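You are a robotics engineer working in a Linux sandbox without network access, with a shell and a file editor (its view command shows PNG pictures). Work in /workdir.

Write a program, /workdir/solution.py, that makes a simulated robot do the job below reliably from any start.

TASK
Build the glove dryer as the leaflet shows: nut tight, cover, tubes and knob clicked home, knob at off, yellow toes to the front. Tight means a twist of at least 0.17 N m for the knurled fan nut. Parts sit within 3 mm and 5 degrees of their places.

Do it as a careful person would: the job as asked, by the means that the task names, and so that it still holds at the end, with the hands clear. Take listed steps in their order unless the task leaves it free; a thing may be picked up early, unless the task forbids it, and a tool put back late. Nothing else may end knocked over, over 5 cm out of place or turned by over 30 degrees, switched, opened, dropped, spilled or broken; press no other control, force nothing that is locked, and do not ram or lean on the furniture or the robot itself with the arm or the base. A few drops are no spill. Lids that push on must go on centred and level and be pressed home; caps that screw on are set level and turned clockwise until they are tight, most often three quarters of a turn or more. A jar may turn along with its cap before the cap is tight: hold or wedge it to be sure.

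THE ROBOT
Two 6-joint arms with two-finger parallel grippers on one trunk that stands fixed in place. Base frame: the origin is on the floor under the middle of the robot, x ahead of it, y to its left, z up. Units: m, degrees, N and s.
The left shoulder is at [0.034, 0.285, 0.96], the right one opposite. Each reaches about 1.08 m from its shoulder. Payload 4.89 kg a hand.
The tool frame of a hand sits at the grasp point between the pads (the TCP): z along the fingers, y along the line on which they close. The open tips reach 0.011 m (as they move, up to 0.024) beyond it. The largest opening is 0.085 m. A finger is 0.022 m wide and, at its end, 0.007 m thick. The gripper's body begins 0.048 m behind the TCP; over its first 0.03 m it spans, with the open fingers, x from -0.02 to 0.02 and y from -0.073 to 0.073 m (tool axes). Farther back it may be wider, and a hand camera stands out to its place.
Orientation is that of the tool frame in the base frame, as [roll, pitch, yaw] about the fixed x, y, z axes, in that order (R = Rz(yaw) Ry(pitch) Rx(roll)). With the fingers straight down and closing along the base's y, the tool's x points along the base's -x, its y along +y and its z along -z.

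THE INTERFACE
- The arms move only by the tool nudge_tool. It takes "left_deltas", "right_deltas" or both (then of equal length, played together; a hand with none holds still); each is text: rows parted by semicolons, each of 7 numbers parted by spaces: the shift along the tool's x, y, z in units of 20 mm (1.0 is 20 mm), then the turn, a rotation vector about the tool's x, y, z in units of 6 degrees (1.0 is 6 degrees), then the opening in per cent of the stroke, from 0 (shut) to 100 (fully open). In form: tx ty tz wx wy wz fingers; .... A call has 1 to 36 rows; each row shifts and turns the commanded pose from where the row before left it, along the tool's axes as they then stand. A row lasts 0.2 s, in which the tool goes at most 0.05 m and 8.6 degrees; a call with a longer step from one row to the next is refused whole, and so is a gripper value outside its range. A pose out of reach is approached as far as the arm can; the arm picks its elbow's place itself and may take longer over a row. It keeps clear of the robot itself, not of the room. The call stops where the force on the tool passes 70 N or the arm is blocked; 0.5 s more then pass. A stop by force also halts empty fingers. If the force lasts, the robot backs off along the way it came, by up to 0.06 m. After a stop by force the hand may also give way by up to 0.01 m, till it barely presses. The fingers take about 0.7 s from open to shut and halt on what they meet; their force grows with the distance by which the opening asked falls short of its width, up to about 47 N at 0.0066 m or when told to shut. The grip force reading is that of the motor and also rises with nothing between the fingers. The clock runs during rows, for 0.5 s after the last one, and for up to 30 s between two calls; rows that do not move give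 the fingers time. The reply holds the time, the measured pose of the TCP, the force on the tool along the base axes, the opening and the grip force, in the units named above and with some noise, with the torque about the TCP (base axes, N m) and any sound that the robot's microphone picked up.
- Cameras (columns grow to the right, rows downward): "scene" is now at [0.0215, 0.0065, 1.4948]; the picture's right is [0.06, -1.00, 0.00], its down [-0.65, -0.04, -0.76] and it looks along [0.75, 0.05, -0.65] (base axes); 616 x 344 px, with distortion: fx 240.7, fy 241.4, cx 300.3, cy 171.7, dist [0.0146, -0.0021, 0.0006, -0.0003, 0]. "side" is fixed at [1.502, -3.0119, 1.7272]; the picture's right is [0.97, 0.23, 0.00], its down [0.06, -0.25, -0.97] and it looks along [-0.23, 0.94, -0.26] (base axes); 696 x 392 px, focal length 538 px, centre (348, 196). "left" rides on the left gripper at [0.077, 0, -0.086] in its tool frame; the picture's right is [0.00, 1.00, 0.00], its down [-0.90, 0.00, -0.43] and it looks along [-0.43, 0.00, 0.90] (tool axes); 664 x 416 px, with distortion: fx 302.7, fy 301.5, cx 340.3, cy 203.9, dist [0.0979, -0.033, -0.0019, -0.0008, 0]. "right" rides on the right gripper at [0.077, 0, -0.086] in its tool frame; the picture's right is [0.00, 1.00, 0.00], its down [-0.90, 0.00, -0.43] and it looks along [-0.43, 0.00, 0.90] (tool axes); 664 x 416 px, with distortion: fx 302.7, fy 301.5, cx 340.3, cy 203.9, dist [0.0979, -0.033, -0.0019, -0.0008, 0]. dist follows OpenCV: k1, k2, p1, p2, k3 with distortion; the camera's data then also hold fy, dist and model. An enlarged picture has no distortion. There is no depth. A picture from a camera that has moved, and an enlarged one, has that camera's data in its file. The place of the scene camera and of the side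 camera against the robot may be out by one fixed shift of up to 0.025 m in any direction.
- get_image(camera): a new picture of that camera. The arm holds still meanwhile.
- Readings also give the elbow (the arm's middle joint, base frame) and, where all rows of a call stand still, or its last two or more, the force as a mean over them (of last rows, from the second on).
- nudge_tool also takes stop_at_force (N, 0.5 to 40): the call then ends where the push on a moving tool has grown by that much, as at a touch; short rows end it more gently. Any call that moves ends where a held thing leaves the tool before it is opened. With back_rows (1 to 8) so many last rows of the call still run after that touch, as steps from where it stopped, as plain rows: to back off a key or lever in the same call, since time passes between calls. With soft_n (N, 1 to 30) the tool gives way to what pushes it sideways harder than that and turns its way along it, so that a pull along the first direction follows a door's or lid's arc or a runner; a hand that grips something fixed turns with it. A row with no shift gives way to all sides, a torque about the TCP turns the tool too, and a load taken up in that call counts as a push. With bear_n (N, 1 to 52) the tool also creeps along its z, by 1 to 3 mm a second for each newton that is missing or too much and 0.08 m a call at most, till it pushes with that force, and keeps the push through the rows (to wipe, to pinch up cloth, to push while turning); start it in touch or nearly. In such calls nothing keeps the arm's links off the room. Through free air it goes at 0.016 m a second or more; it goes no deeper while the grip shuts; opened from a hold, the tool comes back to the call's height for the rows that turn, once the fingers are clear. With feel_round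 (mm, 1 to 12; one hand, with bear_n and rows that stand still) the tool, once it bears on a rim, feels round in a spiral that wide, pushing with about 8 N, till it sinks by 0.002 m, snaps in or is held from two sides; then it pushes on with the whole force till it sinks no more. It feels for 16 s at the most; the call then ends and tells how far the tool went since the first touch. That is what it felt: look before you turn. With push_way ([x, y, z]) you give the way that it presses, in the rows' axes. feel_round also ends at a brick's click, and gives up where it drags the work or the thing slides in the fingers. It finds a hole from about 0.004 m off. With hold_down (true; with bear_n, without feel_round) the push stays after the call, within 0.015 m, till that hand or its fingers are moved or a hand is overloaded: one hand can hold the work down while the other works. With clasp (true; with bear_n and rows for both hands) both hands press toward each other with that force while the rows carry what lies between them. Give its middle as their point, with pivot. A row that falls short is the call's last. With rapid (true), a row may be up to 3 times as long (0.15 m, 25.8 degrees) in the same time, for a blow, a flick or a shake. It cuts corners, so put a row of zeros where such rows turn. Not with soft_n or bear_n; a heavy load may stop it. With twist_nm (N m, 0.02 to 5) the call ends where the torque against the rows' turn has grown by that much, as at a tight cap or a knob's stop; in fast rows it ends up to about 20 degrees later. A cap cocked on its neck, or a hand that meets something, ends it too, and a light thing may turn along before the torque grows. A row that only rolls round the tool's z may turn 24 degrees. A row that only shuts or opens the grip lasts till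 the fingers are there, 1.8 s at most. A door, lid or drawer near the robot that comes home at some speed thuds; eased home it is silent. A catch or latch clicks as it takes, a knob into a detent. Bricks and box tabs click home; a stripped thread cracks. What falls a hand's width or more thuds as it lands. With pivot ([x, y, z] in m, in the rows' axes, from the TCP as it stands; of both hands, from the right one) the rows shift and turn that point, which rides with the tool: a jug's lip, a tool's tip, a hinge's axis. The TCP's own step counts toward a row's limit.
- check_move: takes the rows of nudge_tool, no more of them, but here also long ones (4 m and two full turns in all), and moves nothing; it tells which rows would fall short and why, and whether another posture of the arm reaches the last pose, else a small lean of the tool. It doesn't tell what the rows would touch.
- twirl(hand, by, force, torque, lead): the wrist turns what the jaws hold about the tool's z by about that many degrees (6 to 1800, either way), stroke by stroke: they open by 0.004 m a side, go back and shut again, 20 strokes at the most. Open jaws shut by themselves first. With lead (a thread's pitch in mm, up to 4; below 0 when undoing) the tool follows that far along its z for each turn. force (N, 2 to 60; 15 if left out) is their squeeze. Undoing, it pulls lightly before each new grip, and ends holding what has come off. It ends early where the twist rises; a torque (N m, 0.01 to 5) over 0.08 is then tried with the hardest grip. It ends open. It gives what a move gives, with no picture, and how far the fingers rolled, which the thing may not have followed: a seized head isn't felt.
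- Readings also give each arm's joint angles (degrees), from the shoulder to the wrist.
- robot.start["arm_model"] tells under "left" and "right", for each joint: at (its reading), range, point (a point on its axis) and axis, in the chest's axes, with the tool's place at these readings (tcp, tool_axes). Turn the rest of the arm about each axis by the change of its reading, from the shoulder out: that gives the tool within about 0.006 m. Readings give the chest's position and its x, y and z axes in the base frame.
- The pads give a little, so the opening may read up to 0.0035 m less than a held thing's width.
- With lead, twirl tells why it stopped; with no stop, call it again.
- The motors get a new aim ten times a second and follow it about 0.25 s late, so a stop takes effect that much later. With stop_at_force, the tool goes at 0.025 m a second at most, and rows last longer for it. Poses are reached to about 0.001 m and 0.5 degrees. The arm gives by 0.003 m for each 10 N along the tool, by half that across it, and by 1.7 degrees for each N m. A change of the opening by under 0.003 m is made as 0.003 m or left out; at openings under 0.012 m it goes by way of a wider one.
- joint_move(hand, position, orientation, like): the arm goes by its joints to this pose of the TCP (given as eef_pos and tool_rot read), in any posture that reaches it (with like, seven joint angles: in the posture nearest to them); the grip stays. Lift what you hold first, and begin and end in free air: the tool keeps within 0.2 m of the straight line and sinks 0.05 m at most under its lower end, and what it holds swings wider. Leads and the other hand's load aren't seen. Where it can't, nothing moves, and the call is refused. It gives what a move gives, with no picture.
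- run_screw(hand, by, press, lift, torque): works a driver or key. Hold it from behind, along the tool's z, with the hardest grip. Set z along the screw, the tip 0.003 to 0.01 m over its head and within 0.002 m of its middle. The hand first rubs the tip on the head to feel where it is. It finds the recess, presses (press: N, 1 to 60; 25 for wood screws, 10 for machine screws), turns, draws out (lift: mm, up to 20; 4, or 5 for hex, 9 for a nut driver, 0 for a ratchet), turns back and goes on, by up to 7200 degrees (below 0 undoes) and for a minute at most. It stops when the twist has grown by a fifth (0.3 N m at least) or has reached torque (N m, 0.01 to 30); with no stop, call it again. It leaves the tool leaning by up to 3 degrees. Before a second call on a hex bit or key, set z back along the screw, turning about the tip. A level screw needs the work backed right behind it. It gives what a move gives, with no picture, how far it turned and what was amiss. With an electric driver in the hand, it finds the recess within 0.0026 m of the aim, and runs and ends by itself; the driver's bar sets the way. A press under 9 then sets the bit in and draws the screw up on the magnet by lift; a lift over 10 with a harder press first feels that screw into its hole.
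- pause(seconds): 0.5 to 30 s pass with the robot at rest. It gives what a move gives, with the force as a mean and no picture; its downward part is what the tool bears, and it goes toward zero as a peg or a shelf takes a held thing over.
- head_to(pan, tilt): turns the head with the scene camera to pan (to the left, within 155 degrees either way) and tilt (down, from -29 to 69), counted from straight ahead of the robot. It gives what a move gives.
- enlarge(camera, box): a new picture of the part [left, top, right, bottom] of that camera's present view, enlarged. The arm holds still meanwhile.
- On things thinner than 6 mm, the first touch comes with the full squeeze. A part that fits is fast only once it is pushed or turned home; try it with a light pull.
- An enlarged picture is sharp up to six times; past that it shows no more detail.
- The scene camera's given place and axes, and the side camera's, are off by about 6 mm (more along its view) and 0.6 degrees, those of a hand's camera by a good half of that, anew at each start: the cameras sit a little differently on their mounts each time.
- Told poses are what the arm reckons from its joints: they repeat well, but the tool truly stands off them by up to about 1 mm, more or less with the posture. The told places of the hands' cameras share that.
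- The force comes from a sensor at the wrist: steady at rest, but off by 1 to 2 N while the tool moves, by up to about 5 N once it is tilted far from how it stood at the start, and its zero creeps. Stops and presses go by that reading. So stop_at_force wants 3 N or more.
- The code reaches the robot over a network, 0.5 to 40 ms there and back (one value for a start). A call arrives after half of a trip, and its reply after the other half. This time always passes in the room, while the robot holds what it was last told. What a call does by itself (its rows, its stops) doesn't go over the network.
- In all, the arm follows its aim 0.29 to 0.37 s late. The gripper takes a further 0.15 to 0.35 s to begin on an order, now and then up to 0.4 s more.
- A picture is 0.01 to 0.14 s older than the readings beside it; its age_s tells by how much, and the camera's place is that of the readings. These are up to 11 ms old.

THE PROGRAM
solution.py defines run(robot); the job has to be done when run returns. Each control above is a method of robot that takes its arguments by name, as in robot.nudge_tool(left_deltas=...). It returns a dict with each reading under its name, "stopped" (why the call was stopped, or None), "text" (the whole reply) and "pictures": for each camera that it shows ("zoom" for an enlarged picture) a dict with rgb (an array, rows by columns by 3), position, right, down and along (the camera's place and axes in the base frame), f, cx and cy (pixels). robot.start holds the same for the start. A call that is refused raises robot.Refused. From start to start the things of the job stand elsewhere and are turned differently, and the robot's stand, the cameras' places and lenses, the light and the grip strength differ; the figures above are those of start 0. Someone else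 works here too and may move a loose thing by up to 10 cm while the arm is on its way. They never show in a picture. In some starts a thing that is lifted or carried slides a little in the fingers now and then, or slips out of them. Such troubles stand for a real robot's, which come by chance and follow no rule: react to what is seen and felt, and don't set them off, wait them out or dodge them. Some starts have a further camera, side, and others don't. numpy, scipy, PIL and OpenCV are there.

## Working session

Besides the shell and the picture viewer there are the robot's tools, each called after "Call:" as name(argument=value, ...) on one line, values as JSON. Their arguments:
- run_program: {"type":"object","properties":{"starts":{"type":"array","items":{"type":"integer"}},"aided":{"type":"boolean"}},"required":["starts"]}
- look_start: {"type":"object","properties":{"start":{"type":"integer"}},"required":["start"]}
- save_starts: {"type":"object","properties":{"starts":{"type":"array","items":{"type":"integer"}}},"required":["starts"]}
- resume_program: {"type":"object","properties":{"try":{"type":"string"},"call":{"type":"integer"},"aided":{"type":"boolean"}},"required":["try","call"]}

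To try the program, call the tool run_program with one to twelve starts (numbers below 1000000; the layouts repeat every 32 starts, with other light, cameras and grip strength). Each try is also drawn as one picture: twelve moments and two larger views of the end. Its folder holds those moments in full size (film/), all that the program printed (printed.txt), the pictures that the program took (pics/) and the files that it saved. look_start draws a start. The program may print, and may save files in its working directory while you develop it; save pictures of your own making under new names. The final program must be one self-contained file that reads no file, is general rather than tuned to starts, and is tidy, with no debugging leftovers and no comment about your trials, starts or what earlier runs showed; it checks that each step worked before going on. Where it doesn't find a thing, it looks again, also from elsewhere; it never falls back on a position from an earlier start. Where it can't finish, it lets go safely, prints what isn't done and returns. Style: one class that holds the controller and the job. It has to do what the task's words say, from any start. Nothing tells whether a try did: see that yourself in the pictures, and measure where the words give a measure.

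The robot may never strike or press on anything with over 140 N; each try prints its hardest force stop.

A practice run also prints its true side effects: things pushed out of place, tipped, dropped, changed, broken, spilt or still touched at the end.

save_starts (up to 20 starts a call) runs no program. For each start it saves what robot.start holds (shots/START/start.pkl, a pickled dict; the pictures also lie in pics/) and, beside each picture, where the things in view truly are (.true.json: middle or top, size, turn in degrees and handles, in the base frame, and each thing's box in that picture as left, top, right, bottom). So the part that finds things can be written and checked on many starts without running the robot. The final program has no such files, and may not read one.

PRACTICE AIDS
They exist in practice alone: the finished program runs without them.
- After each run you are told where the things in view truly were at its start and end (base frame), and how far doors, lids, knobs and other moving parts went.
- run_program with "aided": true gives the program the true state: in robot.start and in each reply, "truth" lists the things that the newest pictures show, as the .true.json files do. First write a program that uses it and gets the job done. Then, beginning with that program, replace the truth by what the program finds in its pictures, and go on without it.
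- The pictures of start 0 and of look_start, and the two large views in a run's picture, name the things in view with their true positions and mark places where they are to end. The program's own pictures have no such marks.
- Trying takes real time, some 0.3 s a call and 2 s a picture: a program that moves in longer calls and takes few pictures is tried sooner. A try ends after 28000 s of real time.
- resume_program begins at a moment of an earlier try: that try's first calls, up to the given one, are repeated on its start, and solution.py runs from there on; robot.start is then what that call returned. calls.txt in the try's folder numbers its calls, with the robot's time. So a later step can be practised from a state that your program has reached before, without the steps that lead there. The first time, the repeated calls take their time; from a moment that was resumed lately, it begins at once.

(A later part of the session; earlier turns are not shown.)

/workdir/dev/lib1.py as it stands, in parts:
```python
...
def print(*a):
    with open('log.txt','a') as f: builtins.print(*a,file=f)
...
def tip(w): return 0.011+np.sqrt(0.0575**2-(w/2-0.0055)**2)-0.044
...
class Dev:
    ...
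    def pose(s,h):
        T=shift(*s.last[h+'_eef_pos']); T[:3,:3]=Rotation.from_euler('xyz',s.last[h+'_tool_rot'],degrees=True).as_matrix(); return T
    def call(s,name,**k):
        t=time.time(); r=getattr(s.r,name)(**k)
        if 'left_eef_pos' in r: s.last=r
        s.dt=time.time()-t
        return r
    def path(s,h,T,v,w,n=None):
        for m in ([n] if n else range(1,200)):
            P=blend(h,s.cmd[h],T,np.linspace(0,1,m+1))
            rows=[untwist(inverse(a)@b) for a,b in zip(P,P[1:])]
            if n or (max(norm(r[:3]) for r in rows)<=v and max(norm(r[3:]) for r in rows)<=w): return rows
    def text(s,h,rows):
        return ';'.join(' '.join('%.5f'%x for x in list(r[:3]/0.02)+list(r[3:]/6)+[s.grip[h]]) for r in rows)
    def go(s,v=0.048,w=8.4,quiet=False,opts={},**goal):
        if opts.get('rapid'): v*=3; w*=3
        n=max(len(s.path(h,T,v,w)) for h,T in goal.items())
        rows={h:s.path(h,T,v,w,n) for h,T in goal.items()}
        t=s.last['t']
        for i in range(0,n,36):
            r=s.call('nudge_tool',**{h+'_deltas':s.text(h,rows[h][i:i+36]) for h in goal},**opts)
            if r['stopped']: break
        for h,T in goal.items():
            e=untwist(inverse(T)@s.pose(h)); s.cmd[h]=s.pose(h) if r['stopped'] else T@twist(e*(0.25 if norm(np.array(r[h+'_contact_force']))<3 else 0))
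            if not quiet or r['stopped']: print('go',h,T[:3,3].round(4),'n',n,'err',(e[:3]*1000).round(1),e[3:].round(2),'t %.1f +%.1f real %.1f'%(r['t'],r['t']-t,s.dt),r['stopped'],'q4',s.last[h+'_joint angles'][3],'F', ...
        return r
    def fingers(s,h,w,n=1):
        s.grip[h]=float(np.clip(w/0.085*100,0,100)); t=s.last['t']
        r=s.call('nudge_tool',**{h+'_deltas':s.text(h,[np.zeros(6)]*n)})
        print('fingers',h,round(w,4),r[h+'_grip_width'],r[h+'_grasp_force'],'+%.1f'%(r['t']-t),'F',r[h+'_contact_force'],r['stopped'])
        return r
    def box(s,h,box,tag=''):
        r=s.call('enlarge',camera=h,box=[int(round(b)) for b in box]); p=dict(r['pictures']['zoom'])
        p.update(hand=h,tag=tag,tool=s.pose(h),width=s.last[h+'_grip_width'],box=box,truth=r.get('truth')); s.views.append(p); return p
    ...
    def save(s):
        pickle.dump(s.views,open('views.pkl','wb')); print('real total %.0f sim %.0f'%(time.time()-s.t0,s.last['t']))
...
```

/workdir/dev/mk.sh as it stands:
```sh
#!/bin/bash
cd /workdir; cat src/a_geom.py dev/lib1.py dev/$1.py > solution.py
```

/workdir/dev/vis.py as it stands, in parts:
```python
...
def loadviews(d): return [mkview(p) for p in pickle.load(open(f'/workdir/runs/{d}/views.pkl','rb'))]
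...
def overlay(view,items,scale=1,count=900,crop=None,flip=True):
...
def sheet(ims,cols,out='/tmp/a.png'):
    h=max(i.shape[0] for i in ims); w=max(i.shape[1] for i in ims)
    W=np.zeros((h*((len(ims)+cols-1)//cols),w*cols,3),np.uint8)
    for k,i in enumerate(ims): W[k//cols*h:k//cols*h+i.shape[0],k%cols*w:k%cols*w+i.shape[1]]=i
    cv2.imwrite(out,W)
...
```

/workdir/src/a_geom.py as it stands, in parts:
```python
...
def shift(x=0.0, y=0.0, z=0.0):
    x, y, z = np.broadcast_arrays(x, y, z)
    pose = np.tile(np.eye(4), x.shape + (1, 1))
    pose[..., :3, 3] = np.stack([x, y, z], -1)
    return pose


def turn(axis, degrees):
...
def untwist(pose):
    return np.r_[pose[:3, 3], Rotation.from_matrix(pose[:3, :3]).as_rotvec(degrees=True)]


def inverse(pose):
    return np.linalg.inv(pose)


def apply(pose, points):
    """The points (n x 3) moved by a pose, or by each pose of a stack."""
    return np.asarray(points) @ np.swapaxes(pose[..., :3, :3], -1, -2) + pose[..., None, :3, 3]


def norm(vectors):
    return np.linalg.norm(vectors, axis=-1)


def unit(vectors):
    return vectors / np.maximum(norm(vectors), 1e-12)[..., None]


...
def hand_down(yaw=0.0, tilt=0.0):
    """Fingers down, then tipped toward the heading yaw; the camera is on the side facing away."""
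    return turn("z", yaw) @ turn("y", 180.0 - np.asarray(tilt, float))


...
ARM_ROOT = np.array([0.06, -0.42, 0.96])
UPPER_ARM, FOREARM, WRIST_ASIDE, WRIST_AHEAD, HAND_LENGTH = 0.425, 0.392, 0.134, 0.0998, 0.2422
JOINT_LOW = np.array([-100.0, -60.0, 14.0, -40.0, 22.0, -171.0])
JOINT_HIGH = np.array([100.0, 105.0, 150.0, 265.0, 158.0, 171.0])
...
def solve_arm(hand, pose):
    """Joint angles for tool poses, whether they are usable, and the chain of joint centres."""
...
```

View /tmp/a.png

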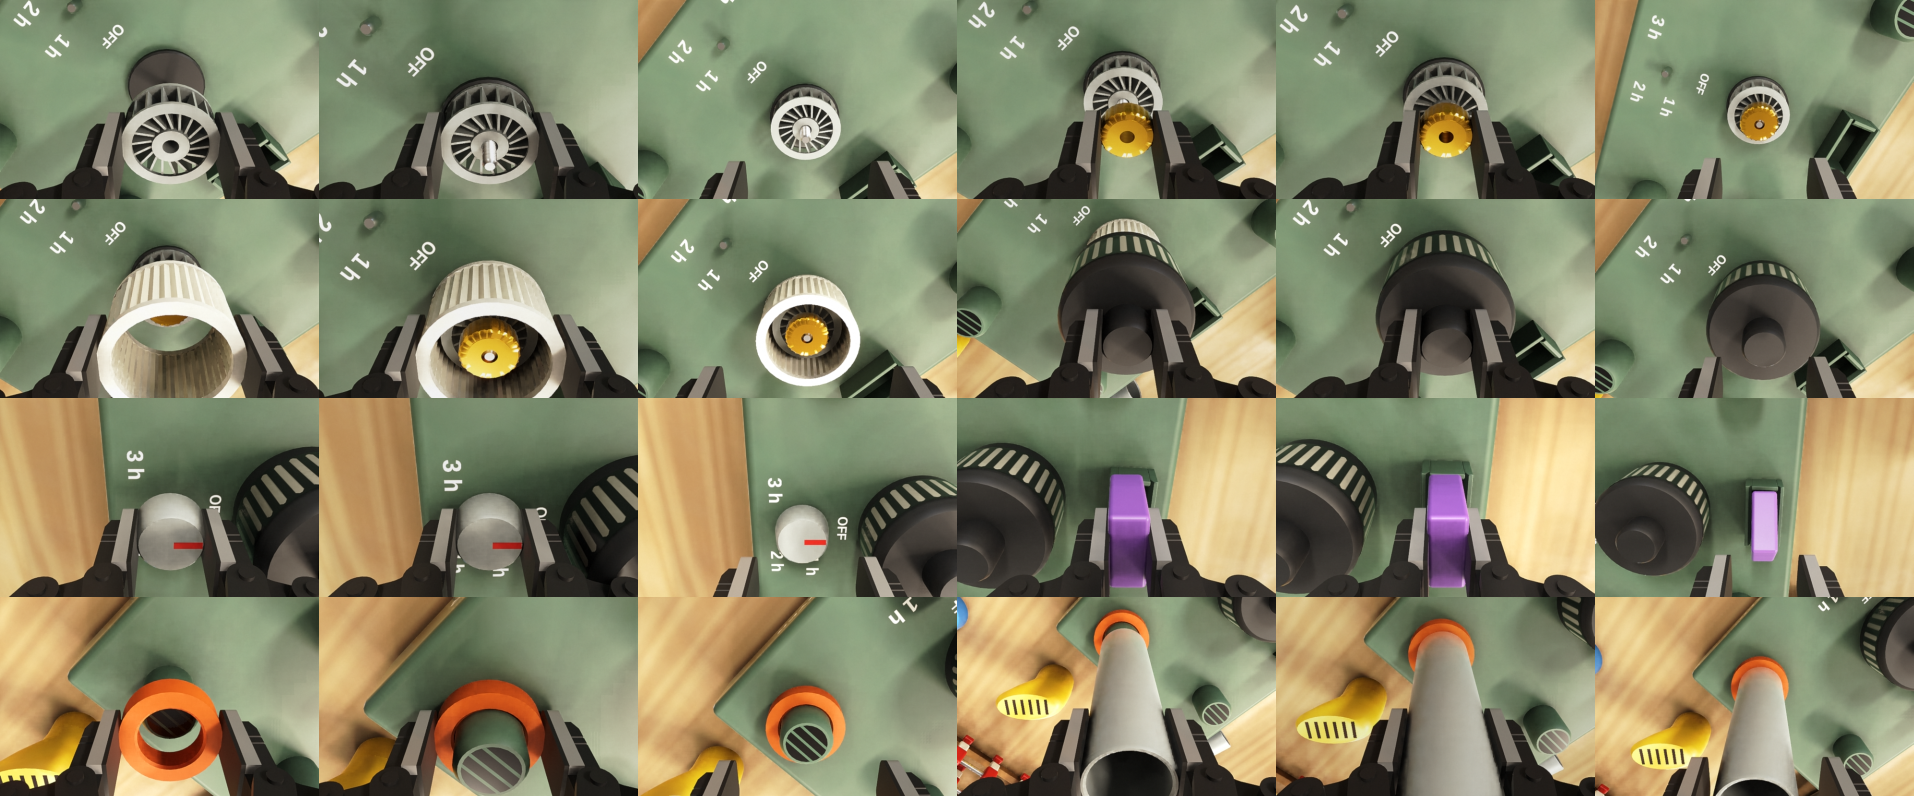

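```bash
cd /workdir
python - <<'E'
import re
s=open('/workdir/dev/lib1.py').read()
s=s.replace("s.cmd[h]=s.pose(h) if r['stopped'] else","s.cmd[h]=s.pose(h) if r['stopped'] or norm(e[:3])>0.002 else")
s=s.replace("            rows=[untwist(inverse(a)@b) for a,b in zip(P,P[1:])]\n","            rows=[untwist(inverse(a)@b) for a,b in zip(P,P[1:])]\n            if n and not solve_arm(h,P[1:])[1].all(): raise RuntimeError('reach %s'%solve_arm(h,P)[0].round())\n")
open('/workdir/dev/lib1.py','w').write(s)
s=open('/workdir/src/a_geom.py').read().replace('-60.0, 14.0','-60.0, 8.0'); open('/workdir/src/a_geom.py','w').write(s)
E
cat > dev/e7.py <<'E'
def run(robot):
    d=Dev(robot); RP=dict(rapid=True); h='right'; S=int(os.getcwd().split('start')[-1]); case=S//32%4
    OFF=[(0,0),(0.001,0),(0,0.002),(-0.001,-0.001)][case]
    TH={}
    for t in robot.start['truth']: TH.setdefault(t['name'],[]).append(t)
    b=TH['glove dryer base'][0]; B=shift(b['centre'][0],b['centre'][1],0.74)@turn('z',b['yaw'])
    def say(tag,r,ref):
        e=(d.pose(h)[:3,3]-ref[:3,3])*1000; a=untwist(inverse(ref)@d.pose(h))[3:]
        extra=[l for l in r['text'].split('\n') if l.startswith(('heard','the right tool'))]
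        print('   ',tag,e.round(1),a.round(1),'F',r[h+'_contact_force'],'w',r[h+'_grip_width'],r[h+'_grasp_force'],(r['stopped'] or '')[30:62],*extra)
    def still(n,**k):
        if 'bear_n' in k: k['push_way']=[float(x) for x in d.pose(h)[:3,:3].T@[0,0,-1]]
        r=d.call('nudge_tool',right_deltas=d.text(h,[np.zeros(6)]*n),**k); d.cmd[h]=d.pose(h); return r
    def near(name):
        return min(TH[name],key=lambda t:np.hypot(t['centre'][0]-0.06,t['centre'][1]+0.42))
    def high(T,z):
        T=T.copy(); T[2,3]=max(z,T[2,3])
        for k in range(40):
            if solve_arm(h,T)[0][2]>20: break
            T[:2,3]+=0.005*unit(ARM_ROOT[:2]-T[:2,3])
        return T
    def tell(name):
        d.box(h,(170,70,510,283),name)
        for x in d.views[-1]['truth']:
            p=apply(inverse(B),[x['centre']])[0]*1000
            if x['name']==name and p[2]>55: print('    truth',p.round(1),x['yaw']-b['yaw'],x['tilt'],x['foot_top_z'])
    def job(name,zt,w,squeeze,site,seat,first,push,y0=0,y1=0,tilt=0,at=(0,0),carry=0.9,lift=0.05):
        t=near(name); p=apply(shift(*t['centre'])@turn('z',t['yaw']),[[at[0],at[1],0]])[0]
        print('==',name)
        G=lambda y: shift(0,0,zt+0.011*abs(np.sin(np.radians(tilt))))@hand_down(y,tilt)@shift(0,0,-tip(w))
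        pick=shift(p[0],p[1],0.74)@G(y0); z=pick[2,3]-0.74
        d.grip[h]=min(100,(w+0.022)/0.085*100)
        d.go(right=high(d.cmd[h],1.03),quiet=True); d.go(right=high(pick,1.03),opts=RP,quiet=True)
        d.go(right=shift(0,0,0.05)@pick,quiet=True); d.go(right=pick,quiet=True,v=0.005,opts=dict(stop_at_force=6)); say('grip',d.fingers(h,squeeze),pick)
        goal=shift(*apply(B,[[site[0],site[1],seat]])[0])@G(y1)
        d.go(right=shift(0,0,0.03)@pick,quiet=True); d.go(right=high(pick,carry+z),quiet=True)
        over=shift(OFF[0],OFF[1],first-seat+0.006)@goal
        d.go(right=high(over,carry+z),quiet=True); r=d.go(right=over,quiet=True); d.box(h,(170,120,510,333),name)
        r=d.go(right=shift(OFF[0],OFF[1],-0.001)@goal,v=0.0015,opts=dict(stop_at_force=4),quiet=True); say('down',r,goal)
        for k in range(2):
            if d.pose(h)[2,3]-goal[2,3]>0.004: r=still(3,bear_n=10,feel_round=4); say('feel',r,goal)
        for f in push:
            r=still(6,bear_n=f,**(dict(soft_n=2) if case%2 else {})); say('bear%d'%f,r,goal)
            if 'snap' in r['text']: break
        d.box(h,(170,120,510,333),name)
        d.fingers(h,min(0.085,w+0.015)); say('open',d.last,goal); d.cmd[h]=d.pose(h); d.go(right=d.cmd[h]@shift(0,0,-lift),quiet=True); tell(name)
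    def press(name,site,top,w,y,tilt):
        goal=shift(*apply(B,[[site[0],site[1],top+0.011*abs(np.sin(np.radians(tilt)))]])[0])@hand_down(y,tilt)@shift(-0.009*np.sign(tilt),0,-tip(w))
        d.go(right=shift(0,0,0.02)@goal,quiet=True); d.fingers(h,w)
        r=d.go(right=shift(0,0,-0.005)@goal,v=0.002,opts=dict(stop_at_force=4),quiet=True); say('touch',r,goal)
        for f in (15,30,48):
            r=still(6,bear_n=f); say('press%d'%f,r,goal)
        d.go(right=shift(0,0,0.02)@d.cmd[h],quiet=True); d.go(right=d.cmd[h]@shift(0,0,-0.02),quiet=True); tell(name)
    d.go(left=shift(0.45,0.4,1.1)@hand_down(),opts=RP,quiet=True)
    R=(-0.095,0.055); TI=[30,30,15,-30][case]
    try:
        job('timer knob',0.006,0.030,[0,0.0265,0.027,0][case],(0,-0.068),0.061,0.072,(10,20,30),y0=13,y1=-45); press('timer knob',(0,-0.068),0.077,0.002,-45,0)
        job('scent cartridge',0.024,0.016,0,(0,0.0725),0.061,0.078,(5,),y0=47,y1=-45)
        yy=20 if TI>0 else 185
        job('seal collar',0.002,0.048,[0.044,0.046,0.045,0.046][case],R,0.061,0.091,(5,),y0=yy+(0 if TI>0 else 5),y1=yy,tilt=TI)
        job('long air tube',0.105,0.036,0,R,0.073,0.091,(10,20,30,36),y0=yy+(20 if TI>0 else 10),y1=yy,tilt=TI); press('long air tube',R,0.213,0.026,yy,TI)
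        if case<2: job('boot nozzle',0.030,0.043,0,R,0.193,0.213,(5,15),y0=120,y1=45,tilt=[15,30][case],at=(0,0.015),carry=0.97)
        else: job('glove nozzle',0.048,0.017,[0,0.013][case-2],R,0.193,0.213,(5,15),y0=2,y1=-45,carry=0.97,lift=0.03)
    except RuntimeError as e: print(e)
    finally: d.save()
E
dev/mk.sh e7
```

```text
(no output)
```

Call:
run_program(starts=[2,34,66,98], aided=true)

```text
start 2: the program ran to its end; ended at 229 s after 110 calls; force stops 0; side effects: none; picture: runs/011_start2/film.png
truly, at the start (base frame, m): glove dryer base middle [0.88, -0.215, 0.787], turned -45.0 degrees; fan middle [0.758, -0.366, 0.749], turned 126.0 degrees; air filter middle [0.457, 0.017, 0.759], turned 114.0 degrees; scent cartridge middle [0.688, -0.042, 0.76], turned 47.0 degrees; seal collar middle [0.587, 0.32, 0.746], turned 72.0 degrees; boot nozzle middle [0.419, 0.138, 0.77], turned 30.0 degrees; seal collar middle [0.75, 0.07, 0.746], turned -121.0 degrees; boot nozzle middle [0.998, -0.423, 0.77], turned 0.0 degrees; seal collar middle [0.555, -0.142, 0.746], turned -116.0 degrees; glove nozzle middle [0.865, 0.028, 0.781], turned 140.0 degrees; seal collar middle [0.6, 0.013, 0.746], turned -166.0 degrees; glove nozzle middle [0.912, -0.518, 0.781], turned -178.0 degrees; knurled fan nut middle [0.653, -0.302, 0.745], turned -121.0 degrees; fan cover middle [0.85, -0.429, 0.77], turned -142.0 degrees; timer knob middle [0.73, -0.284, 0.748], turned 13.0 degrees; long air tube middle [0.617, 0.218, 0.81], turned -119.0 degrees
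truly, at the end (base frame, m): glove dryer base middle [0.879, -0.215, 0.787], turned -45.0 degrees; fan middle [0.758, -0.366, 0.749], turned 126.0 degrees; air filter middle [0.457, 0.017, 0.759], turned 114.0 degrees; scent cartridge middle [0.931, -0.164, 0.825], turned -44.0 degrees; seal collar middle [0.587, 0.32, 0.746], turned 72.0 degrees; boot nozzle middle [0.839, -0.12, 0.963], turned -45.0 degrees; seal collar middle [0.75, 0.07, 0.746], turned -121.0 degrees; boot nozzle middle [0.998, -0.423, 0.77], turned 0.0 degrees; seal collar middle [0.85, -0.109, 0.807], turned -114.0 degrees; glove nozzle middle [0.865, 0.028, 0.781], turned 140.0 degrees; seal collar middle [0.6, 0.013, 0.746], turned -166.0 degrees; glove nozzle middle [0.912, -0.518, 0.781], turned -178.0 degrees; knurled fan nut middle [0.653, -0.302, 0.745], turned -121.0 degrees; fan cover middle [0.85, -0.429, 0.77], turned -142.0 degrees; timer knob middle [0.832, -0.264, 0.809], turned -47.0 degrees; long air tube middle [0.85, -0.109, 0.883], turned -144.0 degrees

start 34: the program ran to its end; ended at 83 s after 44 calls; force stops 1, the hardest at 75 N; side effects: none; picture: runs/011_start34/film.png
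truly, at the start (base frame, m): glove dryer base middle [0.88, -0.215, 0.787], turned -45.0 degrees; fan middle [0.758, -0.366, 0.749], turned 126.0 degrees; air filter middle [0.457, 0.017, 0.759], turned 114.0 degrees; scent cartridge middle [0.688, -0.042, 0.76], turned 47.0 degrees; seal collar middle [0.587, 0.32, 0.746], turned 72.0 degrees; boot nozzle middle [0.419, 0.138, 0.77], turned 30.0 degrees; seal collar middle [0.75, 0.07, 0.746], turned -121.0 degrees; boot nozzle middle [0.998, -0.423, 0.77], turned 0.0 degrees; seal collar middle [0.555, -0.142, 0.746], turned -116.0 degrees; glove nozzle middle [0.865, 0.028, 0.781], turned 140.0 degrees; seal collar middle [0.6, 0.013, 0.746], turned -166.0 degrees; glove nozzle middle [0.912, -0.518, 0.781], turned -178.0 degrees; knurled fan nut middle [0.653, -0.302, 0.745], turned -121.0 degrees; fan cover middle [0.85, -0.429, 0.77], turned -142.0 degrees; timer knob middle [0.73, -0.284, 0.748], turned 13.0 degrees; long air tube middle [0.617, 0.218, 0.81], turned -119.0 degrees
truly, at the end (base frame, m): glove dryer base middle [0.88, -0.215, 0.787], turned -45.0 degrees; fan middle [0.758, -0.366, 0.749], turned 126.0 degrees; air filter middle [0.457, 0.017, 0.759], turned 114.0 degrees; scent cartridge middle [0.932, -0.163, 0.826], turned -45.0 degrees; seal collar middle [0.587, 0.32, 0.746], turned 72.0 degrees; boot nozzle middle [0.419, 0.138, 0.77], turned 30.0 degrees; seal collar middle [0.75, 0.07, 0.746], turned -121.0 degrees; boot nozzle middle [0.998, -0.423, 0.77], turned 0.0 degrees; seal collar middle [0.555, -0.142, 0.746], turned -116.0 degrees; glove nozzle middle [0.865, 0.028, 0.781], turned 140.0 degrees; seal collar middle [0.6, 0.013, 0.746], turned -166.0 degrees; glove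 nozzle middle [0.912, -0.518, 0.781], turned -178.0 degrees; knurled fan nut middle [0.653, -0.302, 0.745], turned -121.0 degrees; fan cover middle [0.85, -0.429, 0.77], turned -142.0 degrees; timer knob middle [0.832, -0.264, 0.809], turned -49.0 degrees; long air tube middle [0.617, 0.218, 0.81], turned -119.0 degrees

start 66: the program ran to its end; ended at 85 s after 44 calls; force stops 0; side effects: none; picture: runs/011_start66/film.png
truly, at the start (base frame, m): glove dryer base middle [0.88, -0.215, 0.787], turned -45.0 degrees; fan middle [0.758, -0.366, 0.749], turned 126.0 degrees; air filter middle [0.457, 0.017, 0.759], turned 114.0 degrees; scent cartridge middle [0.688, -0.042, 0.76], turned 47.0 degrees; seal collar middle [0.587, 0.32, 0.746], turned 72.0 degrees; boot nozzle middle [0.419, 0.138, 0.77], turned 30.0 degrees; seal collar middle [0.75, 0.07, 0.746], turned -121.0 degrees; boot nozzle middle [0.998, -0.423, 0.77], turned 0.0 degrees; seal collar middle [0.555, -0.142, 0.746], turned -116.0 degrees; glove nozzle middle [0.865, 0.028, 0.781], turned 140.0 degrees; seal collar middle [0.6, 0.013, 0.746], turned -166.0 degrees; glove nozzle middle [0.912, -0.518, 0.781], turned -178.0 degrees; knurled fan nut middle [0.653, -0.302, 0.745], turned -121.0 degrees; fan cover middle [0.85, -0.429, 0.77], turned -142.0 degrees; timer knob middle [0.73, -0.284, 0.748], turned 13.0 degrees; long air tube middle [0.617, 0.218, 0.81], turned -119.0 degrees
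truly, at the end (base frame, m): glove dryer base middle [0.88, -0.215, 0.787], turned -45.0 degrees; fan middle [0.758, -0.366, 0.749], turned 126.0 degrees; air filter middle [0.457, 0.017, 0.759], turned 114.0 degrees; scent cartridge middle [0.933, -0.164, 0.828], turned -45.0 degrees; seal collar middle [0.587, 0.32, 0.746], turned 72.0 degrees; boot nozzle middle [0.419, 0.138, 0.77], turned 30.0 degrees; seal collar middle [0.75, 0.07, 0.746], turned -121.0 degrees; boot nozzle middle [0.998, -0.423, 0.77], turned 0.0 degrees; seal collar middle [0.555, -0.142, 0.746], turned -116.0 degrees; glove nozzle middle [0.865, 0.028, 0.781], turned 140.0 degrees; seal collar middle [0.6, 0.013, 0.746], turned -166.0 degrees; glove nozzle middle [0.912, -0.518, 0.781], turned -178.0 degrees; knurled fan nut middle [0.653, -0.302, 0.745], turned -121.0 degrees; fan cover middle [0.85, -0.429, 0.77], turned -142.0 degrees; timer knob middle [0.832, -0.264, 0.809], turned -45.0 degrees; long air tube middle [0.617, 0.218, 0.81], turned -119.0 degrees

start 98: the program ran to its end; ended at 91 s after 45 calls; force stops 0; side effects: none; picture: runs/011_start98/film.png
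truly, at the start (base frame, m): glove dryer base middle [0.88, -0.215, 0.787], turned -45.0 degrees; fan middle [0.758, -0.366, 0.749], turned 126.0 degrees; air filter middle [0.457, 0.017, 0.759], turned 114.0 degrees; scent cartridge middle [0.688, -0.042, 0.76], turned 47.0 degrees; seal collar middle [0.587, 0.32, 0.746], turned 72.0 degrees; boot nozzle middle [0.419, 0.138, 0.77], turned 30.0 degrees; seal collar middle [0.75, 0.07, 0.746], turned -121.0 degrees; boot nozzle middle [0.998, -0.423, 0.77], turned 0.0 degrees; seal collar middle [0.555, -0.142, 0.746], turned -116.0 degrees; glove nozzle middle [0.865, 0.028, 0.781], turned 140.0 degrees; seal collar middle [0.6, 0.013, 0.746], turned -166.0 degrees; glove nozzle middle [0.912, -0.518, 0.781], turned -178.0 degrees; knurled fan nut middle [0.653, -0.302, 0.745], turned -121.0 degrees; fan cover middle [0.85, -0.429, 0.77], turned -142.0 degrees; timer knob middle [0.73, -0.284, 0.748], turned 13.0 degrees; long air tube middle [0.617, 0.218, 0.81], turned -119.0 degrees
truly, at the end (base frame, m): glove dryer base middle [0.88, -0.215, 0.787], turned -45.0 degrees; fan middle [0.758, -0.366, 0.749], turned 126.0 degrees; air filter middle [0.457, 0.017, 0.759], turned 114.0 degrees; scent cartridge middle [0.932, -0.163, 0.828], turned -45.0 degrees; seal collar middle [0.587, 0.32, 0.746], turned 72.0 degrees; boot nozzle middle [0.419, 0.138, 0.77], turned 30.0 degrees; seal collar middle [0.75, 0.07, 0.746], turned -121.0 degrees; boot nozzle middle [0.998, -0.423, 0.77], turned 0.0 degrees; seal collar middle [0.555, -0.142, 0.746], turned -116.0 degrees; glove nozzle middle [0.865, 0.028, 0.781], turned 140.0 degrees; seal collar middle [0.6, 0.013, 0.746], turned -166.0 degrees; glove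 nozzle middle [0.912, -0.518, 0.781], turned -178.0 degrees; knurled fan nut middle [0.653, -0.302, 0.745], turned -121.0 degrees; fan cover middle [0.85, -0.429, 0.77], turned -142.0 degrees; timer knob middle [0.832, -0.264, 0.809], turned -45.0 degrees; long air tube middle [0.617, 0.218, 0.81], turned -119.0 degrees
```

```bash
cd /workdir; for s in 2 34 66 98; do echo "#### $s"; grep -v '^go.*as much as\|^fingers' runs/011_start$s/log.txt | cut -c1-200; done
```

```text
#### 2
== timer knob
    grip [0.6 0.4 0.2] [ 0.   0.  -0.1] F [-0.4, -0.1, 0.9] w 0.0296 40.9 
    down [ 0.6 -0.7  3.5] [ 0.  -0.2  0.2] F [0.4, -1.0, 0.2] w 0.0296 40.9 : the force on the tool changed 
    bear10 [ 0.7 -0.5  1.3] [-0.1 -0.4  0.3] F [0.4, -3.4, 9.0] w 0.0296 41.2 
    bear20 [ 1.1 -0.6  1.2] [-0.2 -0.4  0.2] F [-2.3, -2.0, 19.9] w 0.0296 40.3 
    bear30 [ 1.1 -1.   0.1] [-0.2 -0.7  0.2] F [-5.7, -4.0, 28.7] w 0.0296 41.1 
    open [ 1.  -1.1  0.4] [-0.2 -0.7  0.2] F [0.1, 0.0, 0.4] w 0.0456 0.1 
    truth [  0.7 -67.2  70. ] 0.0 0 [0.802, 0.818]
    touch [0.4 0.4 0.8] [ 0.2 -0.2 -0.3] F [0.4, -0.5, 0.7] w 0.0 5.5 : the force on the tool changed 
    press15 [0.6 0.5 0.6] [-0.1 -0.4 -0.3] F [0.1, 1.0, 15.3] w 0.0 30.8 
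    press30 [0.8 0.8 0.3] [-0.2 -0.5 -0.3] F [-3.6, 0.7, 30.2] w 0.0 31.2 
    press48 [ 0.6  0.7 -0.6] [-0.2 -0.4 -0.3] F [-11.2, 0.2, 48.2] w 0.0 30.7  heard: snap
go right [ 0.8326 -0.2623  0.8609] n 1 err [-0.3 -1.2  4.6] [-0.   0.1 -0. ] t 39.3 +0.9 real 0.9 stopped in row 1 (right hand): the held thing left the tool; the commanded pose is now the measured on
    truth [  0.7 -68.6  69. ] -2.0 0 [0.801, 0.817]
== scent cartridge
    grip [-0.1  0.8 -0.3] [-0.  -0.1 -0. ] F [-0.5, 0.7, 0.6] w 0.016 41.1 
    down [ 0.4 -0.5 13.5] [-0.1 -0.   0.2] F [0.1, 0.4, 1.1] w 0.016 41.2 : the force on the tool changed 
    feel [ 1.4 -0.2  7.2] [-0.  -0.4 -0.9] F [5.1, -0.7, 6.5] w 0.016 40.7  the right tool went since the first touch: [0.0007, 0.0003, -0.0062]
    feel [ 0.  -2.7  3.8] [-2.5  0.5 -0.9] F [6.3, -2.1, 6.3] w 0.016 40.9  the right tool went since the first touch: [-0.0012, -0.0023, -0.0035]
    bear5 [ 0.  -2.6  3.8] [-2.4  0.5 -0.9] F [4.4, -2.3, 3.9] w 0.016 40.6 
    open [ 0.  -2.7  3.8] [-2.4  0.5 -0.9] F [0.5, 0.2, 0.4] w 0.0308 0.1 
    truth [ 1.4 72.1 85. ] 1.0 2 [0.805, 0.846]
== seal collar
    grip [-0.5 -1.1  0.8] [ 0.1  0.1 -0.3] F [1.0, -1.0, 1.8] w 0.0444 3.2 
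    down [ 0.4 -0.6 26. ] [-0.  -0.1  0.4] F [1.3, -2.0, -0.1] w 0.0461 6.5  the force on the tool changed b
    feel [ 1.4  0.8 -2. ] [ 0.2 -0.2  0.2] F [1.4, -1.6, 1.4] w 0.0464 9.2  it sank and bears again, or is  the right tool went since the first touch: [0.0016, 0.0016, -0.0016]
    bear5 [ 1.2  0.7 -2. ] [ 0.2 -0.3  0.2] F [0.0, -1.7, 6.3] w 0.0464 8.8 
    open [ 1.2  0.7 -2.1] [ 0.2 -0.2  0.2] F [0.6, -1.3, 0.6] w 0.0632 0.0 
    truth [-94.8  55.2  67. ] -70.0 0 [0.801, 0.813]
== long air tube
    grip [-0.1 -0.3  0.3] [ 0.1 -0.  -0.1] F [0.9, -1.3, 0.3] w 0.0355 40.9 
    down [ 0.  -0.3 16.2] [0.1 0.  0.1] F [1.7, -1.6, 1.4] w 0.0352 40.6  the force on the tool changed b
    feel [-1.2  0.3 15.5] [ 0.5 -0.9  0.5] F [1.8, -2.6, 7.1] w 0.0348 40.9  the right tool went since the first touch: [-0.0008, 0.0007, -0.0007]
    feel [-2.6  0.3 14.9] [ 0.2 -1.2  0.2] F [3.6, -1.9, 7.3] w 0.0348 40.9  the right tool went since the first touch: [-0.0013, -0.0002, -0.0004]
    bear10 [-2.7  0.5 14.8] [ 0.3 -1.2  0.2] F [3.1, -1.9, 9.3] w 0.0348 40.5 
    bear20 [-3.   0.7 14.6] [ 0.3 -1.3  0.1] F [1.1, -2.1, 19.2] w 0.0348 41.0 
    bear30 [-2.  -0.  13.5] [ 0.3 -1.8  0.1] F [5.3, -2.3, 28.7] w 0.0348 41.2  heard: snap
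    open [-1.3 -0.7 13.8] [ 0.1 -1.7  0.3] F [1.1, -1.6, 0.5] w 0.0508 0.0 
    truth [-94.8  55.2 143. ] -100.0 0 [0.813, 0.953]
    touch [-0.1  0.3 -4.7] [0.2 0.2 0.2] F [0.2, -1.2, 1.0] w 0.026 0.0 
    press15 [-0.4  0.4 -5.5] [ 0.2 -0.4  0.3] F [-0.1, -1.5, 15.1] w 0.026 1.0 
    press30 [-0.8  0.3 -5.9] [-0.1 -1.1  0.3] F [-0.2, 0.4, 29.1] w 0.0272 2.9 
    press48 [ -0.2  -0.1 -12. ] [ 0.4 -1.9  0. ] F [1.9, -0.2, 38.4] w 0.0257 4.0 
go right [ 0.8386 -0.1136  0.9894] n 1 err [ 2.5 -0.3  3.6] [0.05 0.1  0.09] t 198.2 +0.8 real 1.0 stopped in row 1 (right hand): the held thing left the tool; the commanded pose is now the measured o
    truth [-96.2  53.7 143. ] -99.0 0 [0.813, 0.953]
== boot nozzle
    grip [ 0.1  0.1 -0.1] [-0.1 -0.1  0.1] F [-0.3, 0.3, 0.6] w 0.0428 40.6 
    down [-0.3  0.5 18. ] [ 0.1 -0.1 -0.2] F [0.2, -0.6, -0.1] w 0.0428 40.5  the force on the tool changed b
    feel [-2.3 -0.9  0.3] [ 0.6 -1.2  0.3] F [2.0, -0.4, 0.0] w 0.0428 40.9  it sank and bears again, or is  the right tool went since the first touch: [-0.0023, -0.0011, -0.0001]
    bear5 [-2.3 -0.9  0.3] [ 0.5 -1.2  0.3] F [1.4, -0.3, 3.7] w 0.0428 40.7 
    bear15 [-2.4 -0.9  0.2] [ 0.5 -1.4  0.3] F [0.9, -0.6, 15.3] w 0.0428 40.7 
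    open [-2.3 -1.   0.2] [ 0.5 -1.4  0.3] F [0.7, -0.4, 0.4] w 0.0585 0.0 
    truth [-96.2  38.2 223. ] 0.0 0 [0.933, 0.993]
real total 307 sim 229
#### 34
== timer knob
    grip [ 0.3  0.1 -0. ] [-0.3 -0.1  0.1] F [-0.3, 0.1, 0.6] w 0.0295 19.2 
    down [ 0.6 -0.2  1.3] [-0.1 -0.1 -0.1] F [-0.3, 0.2, 1.0] w 0.0295 19.3 : the force on the tool changed 
    bear10 [ 0.8 -0.3  1.2] [-0.2 -0.2 -0.1] F [-2.4, -0.4, 10.1] w 0.0295 19.6 
    bear20 [ 1.2 -0.6 -2. ] [-0.3 -0.4 -0.1] F [-2.3, -0.1, 16.5] w 0.0295 19.6 
    bear30 [ 1.4 -0.9 -5.6] [-0.3 -0.5 -0. ] F [-1.4, 0.4, 2.4] w 0.0295 11.1  the force on the tool passed it
    open [ 1.5 -0.8 -5.9] [-0.3 -0.5 -0. ] F [-0.1, 0.3, 0.4] w 0.0448 0.1 
    truth [  0.7 -67.2  70. ] 0.0 0 [0.802, 0.818]
    touch [0.1 0.8 0.9] [ 0.1 -0.1 -0.1] F [-0.1, 0.4, 0.4] w 0.0 5.7 : the force on the tool changed 
    press15 [0.3 1.  0.6] [-0.1 -0.1 -0.1] F [-3.8, 1.9, 15.3] w 0.0 29.7 
    press30 [0.5 1.  0.4] [-0.1  0.  -0.1] F [-8.1, 1.3, 30.3] w 0.0 29.6 
    press48 [-0.1  0.9 -0.4] [-0.2 -0.1 -0.1] F [-13.4, 0.0, 47.6] w 0.0 30.4  heard: snap
go right [ 0.8325 -0.2626  0.8613] n 1 err [ 0. -0.  6.] [-0.1 -0.1 -0. ] t 37.3 +0.8 real 0.8 stopped in row 1 (right hand): the held thing left the tool; the commanded pose is now the measured one q
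    truth [  0.7 -68.6  69. ] -4.0 0 [0.801, 0.817]
== scent cartridge
    grip [ 0.3  0.1 -0.5] [-0.1  0.1  0. ] F [0.0, -0.1, 0.5] w 0.016 39.7 
    down [ 0.3 -0.5 13.7] [-0.1 -0.1  0.1] F [0.1, 0.1, 0.9] w 0.016 39.8 : the force on the tool changed 
    feel [2.2 0.5 8.7] [ 0.6  0.7 -0.1] F [0.7, 0.3, 0.4] w 0.016 39.6  it sank and bears again, or is  the right tool went since the first touch: [0.0019, 0.0009, -0.0041]
    feel [1.2 2.  4.8] [ 1.1  0.3 -0.4] F [-5.6, -7.3, 9.1] w 0.016 39.8  the right tool went since the first touch: [-0.001, 0.0015, -0.004]
    bear5 [1.  1.8 4.8] [ 0.7  0.2 -0.5] F [-1.1, -1.1, 4.2] w 0.016 39.5 
    open [1.  1.8 4.8] [ 0.7  0.2 -0.4] F [-0.2, 0.1, 0.0] w 0.0308 0.1 
reach [[ 8. 76.  9. 84. 90. 53.]
 [ 8. 79.  0. 78. 90. 53.]
 [ 8. 77.  0. 76. 90. 53.]]
real total 96 sim 84
#### 66
== timer knob
    grip [0.3 0.1 0.8] [-0.1  0.1  0. ] F [0.0, 0.4, 0.3] w 0.0295 17.6 
    down [-0.4  2.2 11.2] [ 0.  -0.2  0. ] F [0.0, -0.1, 1.1] w 0.0295 17.6  the force on the tool changed b
    feel [ 1.1 -0.9  0.8] [ 0.1 -0.4  0.1] F [-0.8, -0.3, 2.2] w 0.0295 17.3  it sank and bears again, or is  the right tool went since the first touch: [0.0013, -0.0033, -0.0105]
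    bear10 [ 1.4 -0.9  0.6] [ 0.  -0.4  0.1] F [-1.9, -0.9, 10.3] w 0.0295 17.7 
    bear20 [ 1.1 -1.7 -5.3] [ 0.1 -0.6  0.1] F [-4.2, -2.6, 15.1] w 0.0295 17.8  heard: snap
    open [ 1.  -1.8 -5.3] [ 0.1 -0.5  0. ] F [0.0, -0.2, 0.1] w 0.0447 0.1 
    truth [  0.7 -68.6  69. ] 0.0 0 [0.801, 0.817]
    touch [ 0.1  0.4 -0.9] [-0.2 -0.1 -0. ] F [-0.1, -0.1, 1.3] w 0.002 0.1 : the force on the tool changed 
    press15 [ 0.3  0.4 -1. ] [-0.1 -0.2 -0. ] F [-5.4, -1.9, 15.7] w 0.0 4.8 
    press30 [ 0.1  0.2 -1.2] [-0.3 -0.2 -0. ] F [-7.7, -0.9, 28.4] w 0.0 8.8 
    press48 [ 0.1  0.2 -1.3] [-0.5 -0.3 -0. ] F [-12.2, -1.9, 47.3] w 0.0 8.8 
go right [ 0.832  -0.263   0.8602] n 1 err [-0.2 -0.1  6.1] [0.1 0.2 0. ] t 41.1 +0.8 real 0.7 stopped in row 1 (right hand): the held thing left the tool; the commanded pose is now the measured one q
    truth [  0.7 -68.6  69. ] 0.0 0 [0.801, 0.817]
== scent cartridge
    grip [-0.3  0.5  0.1] [-0.1 -0.1 -0.1] F [-0.2, -0.1, 0.6] w 0.016 46.3 
    down [ 0.1  2.8 17.6] [-0.   0.2  0. ] F [-0.3, -0.2, 0.7] w 0.016 45.5  the force on the tool changed b
    feel [ 0.9  1.1 10.6] [ 0.2 -0.4 -0.1] F [1.1, 0.4, 1.7] w 0.016 46.4  it sank and bears again, or is  the right tool went since the first touch: [0.0011, -0.0014, -0.0068]
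    feel [ 1.4 -1.1  6.4] [-0.6 -0.   0.1] F [-5.0, 9.5, 8.6] w 0.016 45.7  the right tool went since the first touch: [0.0005, -0.0021, -0.0044]
    bear5 [ 1.5 -1.2  6.4] [-0.6  0.2  0.1] F [-3.5, 10.6, 5.5] w 0.016 45.8 
    open [ 1.5 -1.   6.4] [-0.6  0.2  0.1] F [-0.2, -0.4, -0.1] w 0.0307 0.0 
reach [[ 8. 73. 16. 89. 89. 53.]
 [ 8. 74. 10. 84. 89. 53.]
 [ 8. 77.  0. 77. 89. 53.]]
real total 99 sim 85
#### 98
== timer knob
    grip [ 0.3 -0.2  0.3] [0.1 0.  0.1] F [0.6, 0.3, -0.2] w 0.0297 47.9 
    down [-0.5 -1.   9.6] [-0.2 -0.1 -0.2] F [0.7, -1.1, -0.1] w 0.0297 47.5  the force on the tool changed b
    feel [ 1.9 -1.5  1.8] [0.4 0.4 0.3] F [-1.9, -1.1, 0.3] w 0.0297 47.5  it sank and bears again, or is  the right tool went since the first touch: [0.0012, -0.0002, 0.0001]
    bear10 [ 1.7 -1.5  1.6] [0.2 0.1 0.3] F [-1.7, -1.2, 10.4] w 0.0297 47.2 
    bear20 [ 1.6 -1.7  1.5] [-0.1 -0.   0.2] F [-0.2, 0.1, 19.3] w 0.0297 47.6 
    bear30 [ 0.8 -2.1  0.3] [-0.2 -0.   0.2] F [-1.8, 0.4, 28.8] w 0.0297 48.3  heard: snap
    open [ 0.7 -2.1  0.2] [-0.1 -0.1  0.2] F [-0.2, -0.5, -0.2] w 0.0456 0.1 
    truth [  0.7 -68.6  69. ] 0.0 0 [0.801, 0.817]
    touch [ 0.1 -0.   0.7] [0.2 0.2 0.2] F [0.0, -0.4, 0.6] w 0.0 10.5 : the force on the tool changed 
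    press15 [-0.1 -0.   0.9] [0.2 0.2 0.2] F [-0.4, -0.2, 0.9] w 0.0019 0.0  the held thing left the tool; t
    press30 [0.3 0.2 0.5] [ 0.1 -0.1  0.2] F [-8.0, -1.3, 30.2] w 0.0 38.5 
    press48 [0.3 0.2 0.4] [ 0.  -0.2  0.2] F [-13.3, -2.2, 47.4] w 0.0 38.8 
go right [ 0.8323 -0.2629  0.8619] n 1 err [ 0.1 -0.5  5.5] [ 0.2  0.2 -0. ] t 45.0 +0.8 real 0.7 stopped in row 1 (right hand): the held thing left the tool; the commanded pose is now the measured on
    truth [  0.7 -68.6  69. ] 0.0 0 [0.801, 0.817]
== scent cartridge
    grip [0.  0.4 0.5] [ 0.1 -0.  -0.2] F [-0.3, -0.3, -0.2] w 0.0159 48.9 
    down [ 0.1 -1.2 14.4] [-0.2  0.1 -0.1] F [0.9, 0.2, -3.3] w 0.0159 48.9  the force on the tool changed b
    feel [ 2.1 -0.7 10.3] [ 0.6  0.6 -0.4] F [1.2, -0.6, 0.1] w 0.0159 48.9  it sank and bears again, or is  the right tool went since the first touch: [0.0025, 0.0006, -0.0032]
    feel [ 1.6 -0.2  7.5] [ 0.8  0.7 -0. ] F [-6.0, -1.8, 7.7] w 0.0159 48.7  the right tool went since the first touch: [-0.0001, 0.0005, -0.0028]
    bear5 [ 1.6 -0.2  7.5] [ 0.8  0.6 -0. ] F [-1.8, 0.1, 2.9] w 0.0159 48.3 
    open [ 2.6 -0.3  5.4] [ 0.4  0.2 -0. ] F [-0.6, -0.1, -0.7] w 0.0308 0.1 
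reach [[ 8. 76.  9. 84. 90. 53.]
 [ 8. 79.  0. 78. 90. 53.]
 [ 8. 77.  0. 76. 90. 53.]]
real total 110 sim 91
```

```bash
cd /workdir
python - <<'E'
exec(open('/workdir/dev/vis.py').read())
V=loadviews('011_start2')
sheet([cv2.resize(overlay(v,[],flip=False),None,fx=.48,fy=.48,interpolation=cv2.INTER_AREA) for v in V],6)
E
```

```text
(no output)
```

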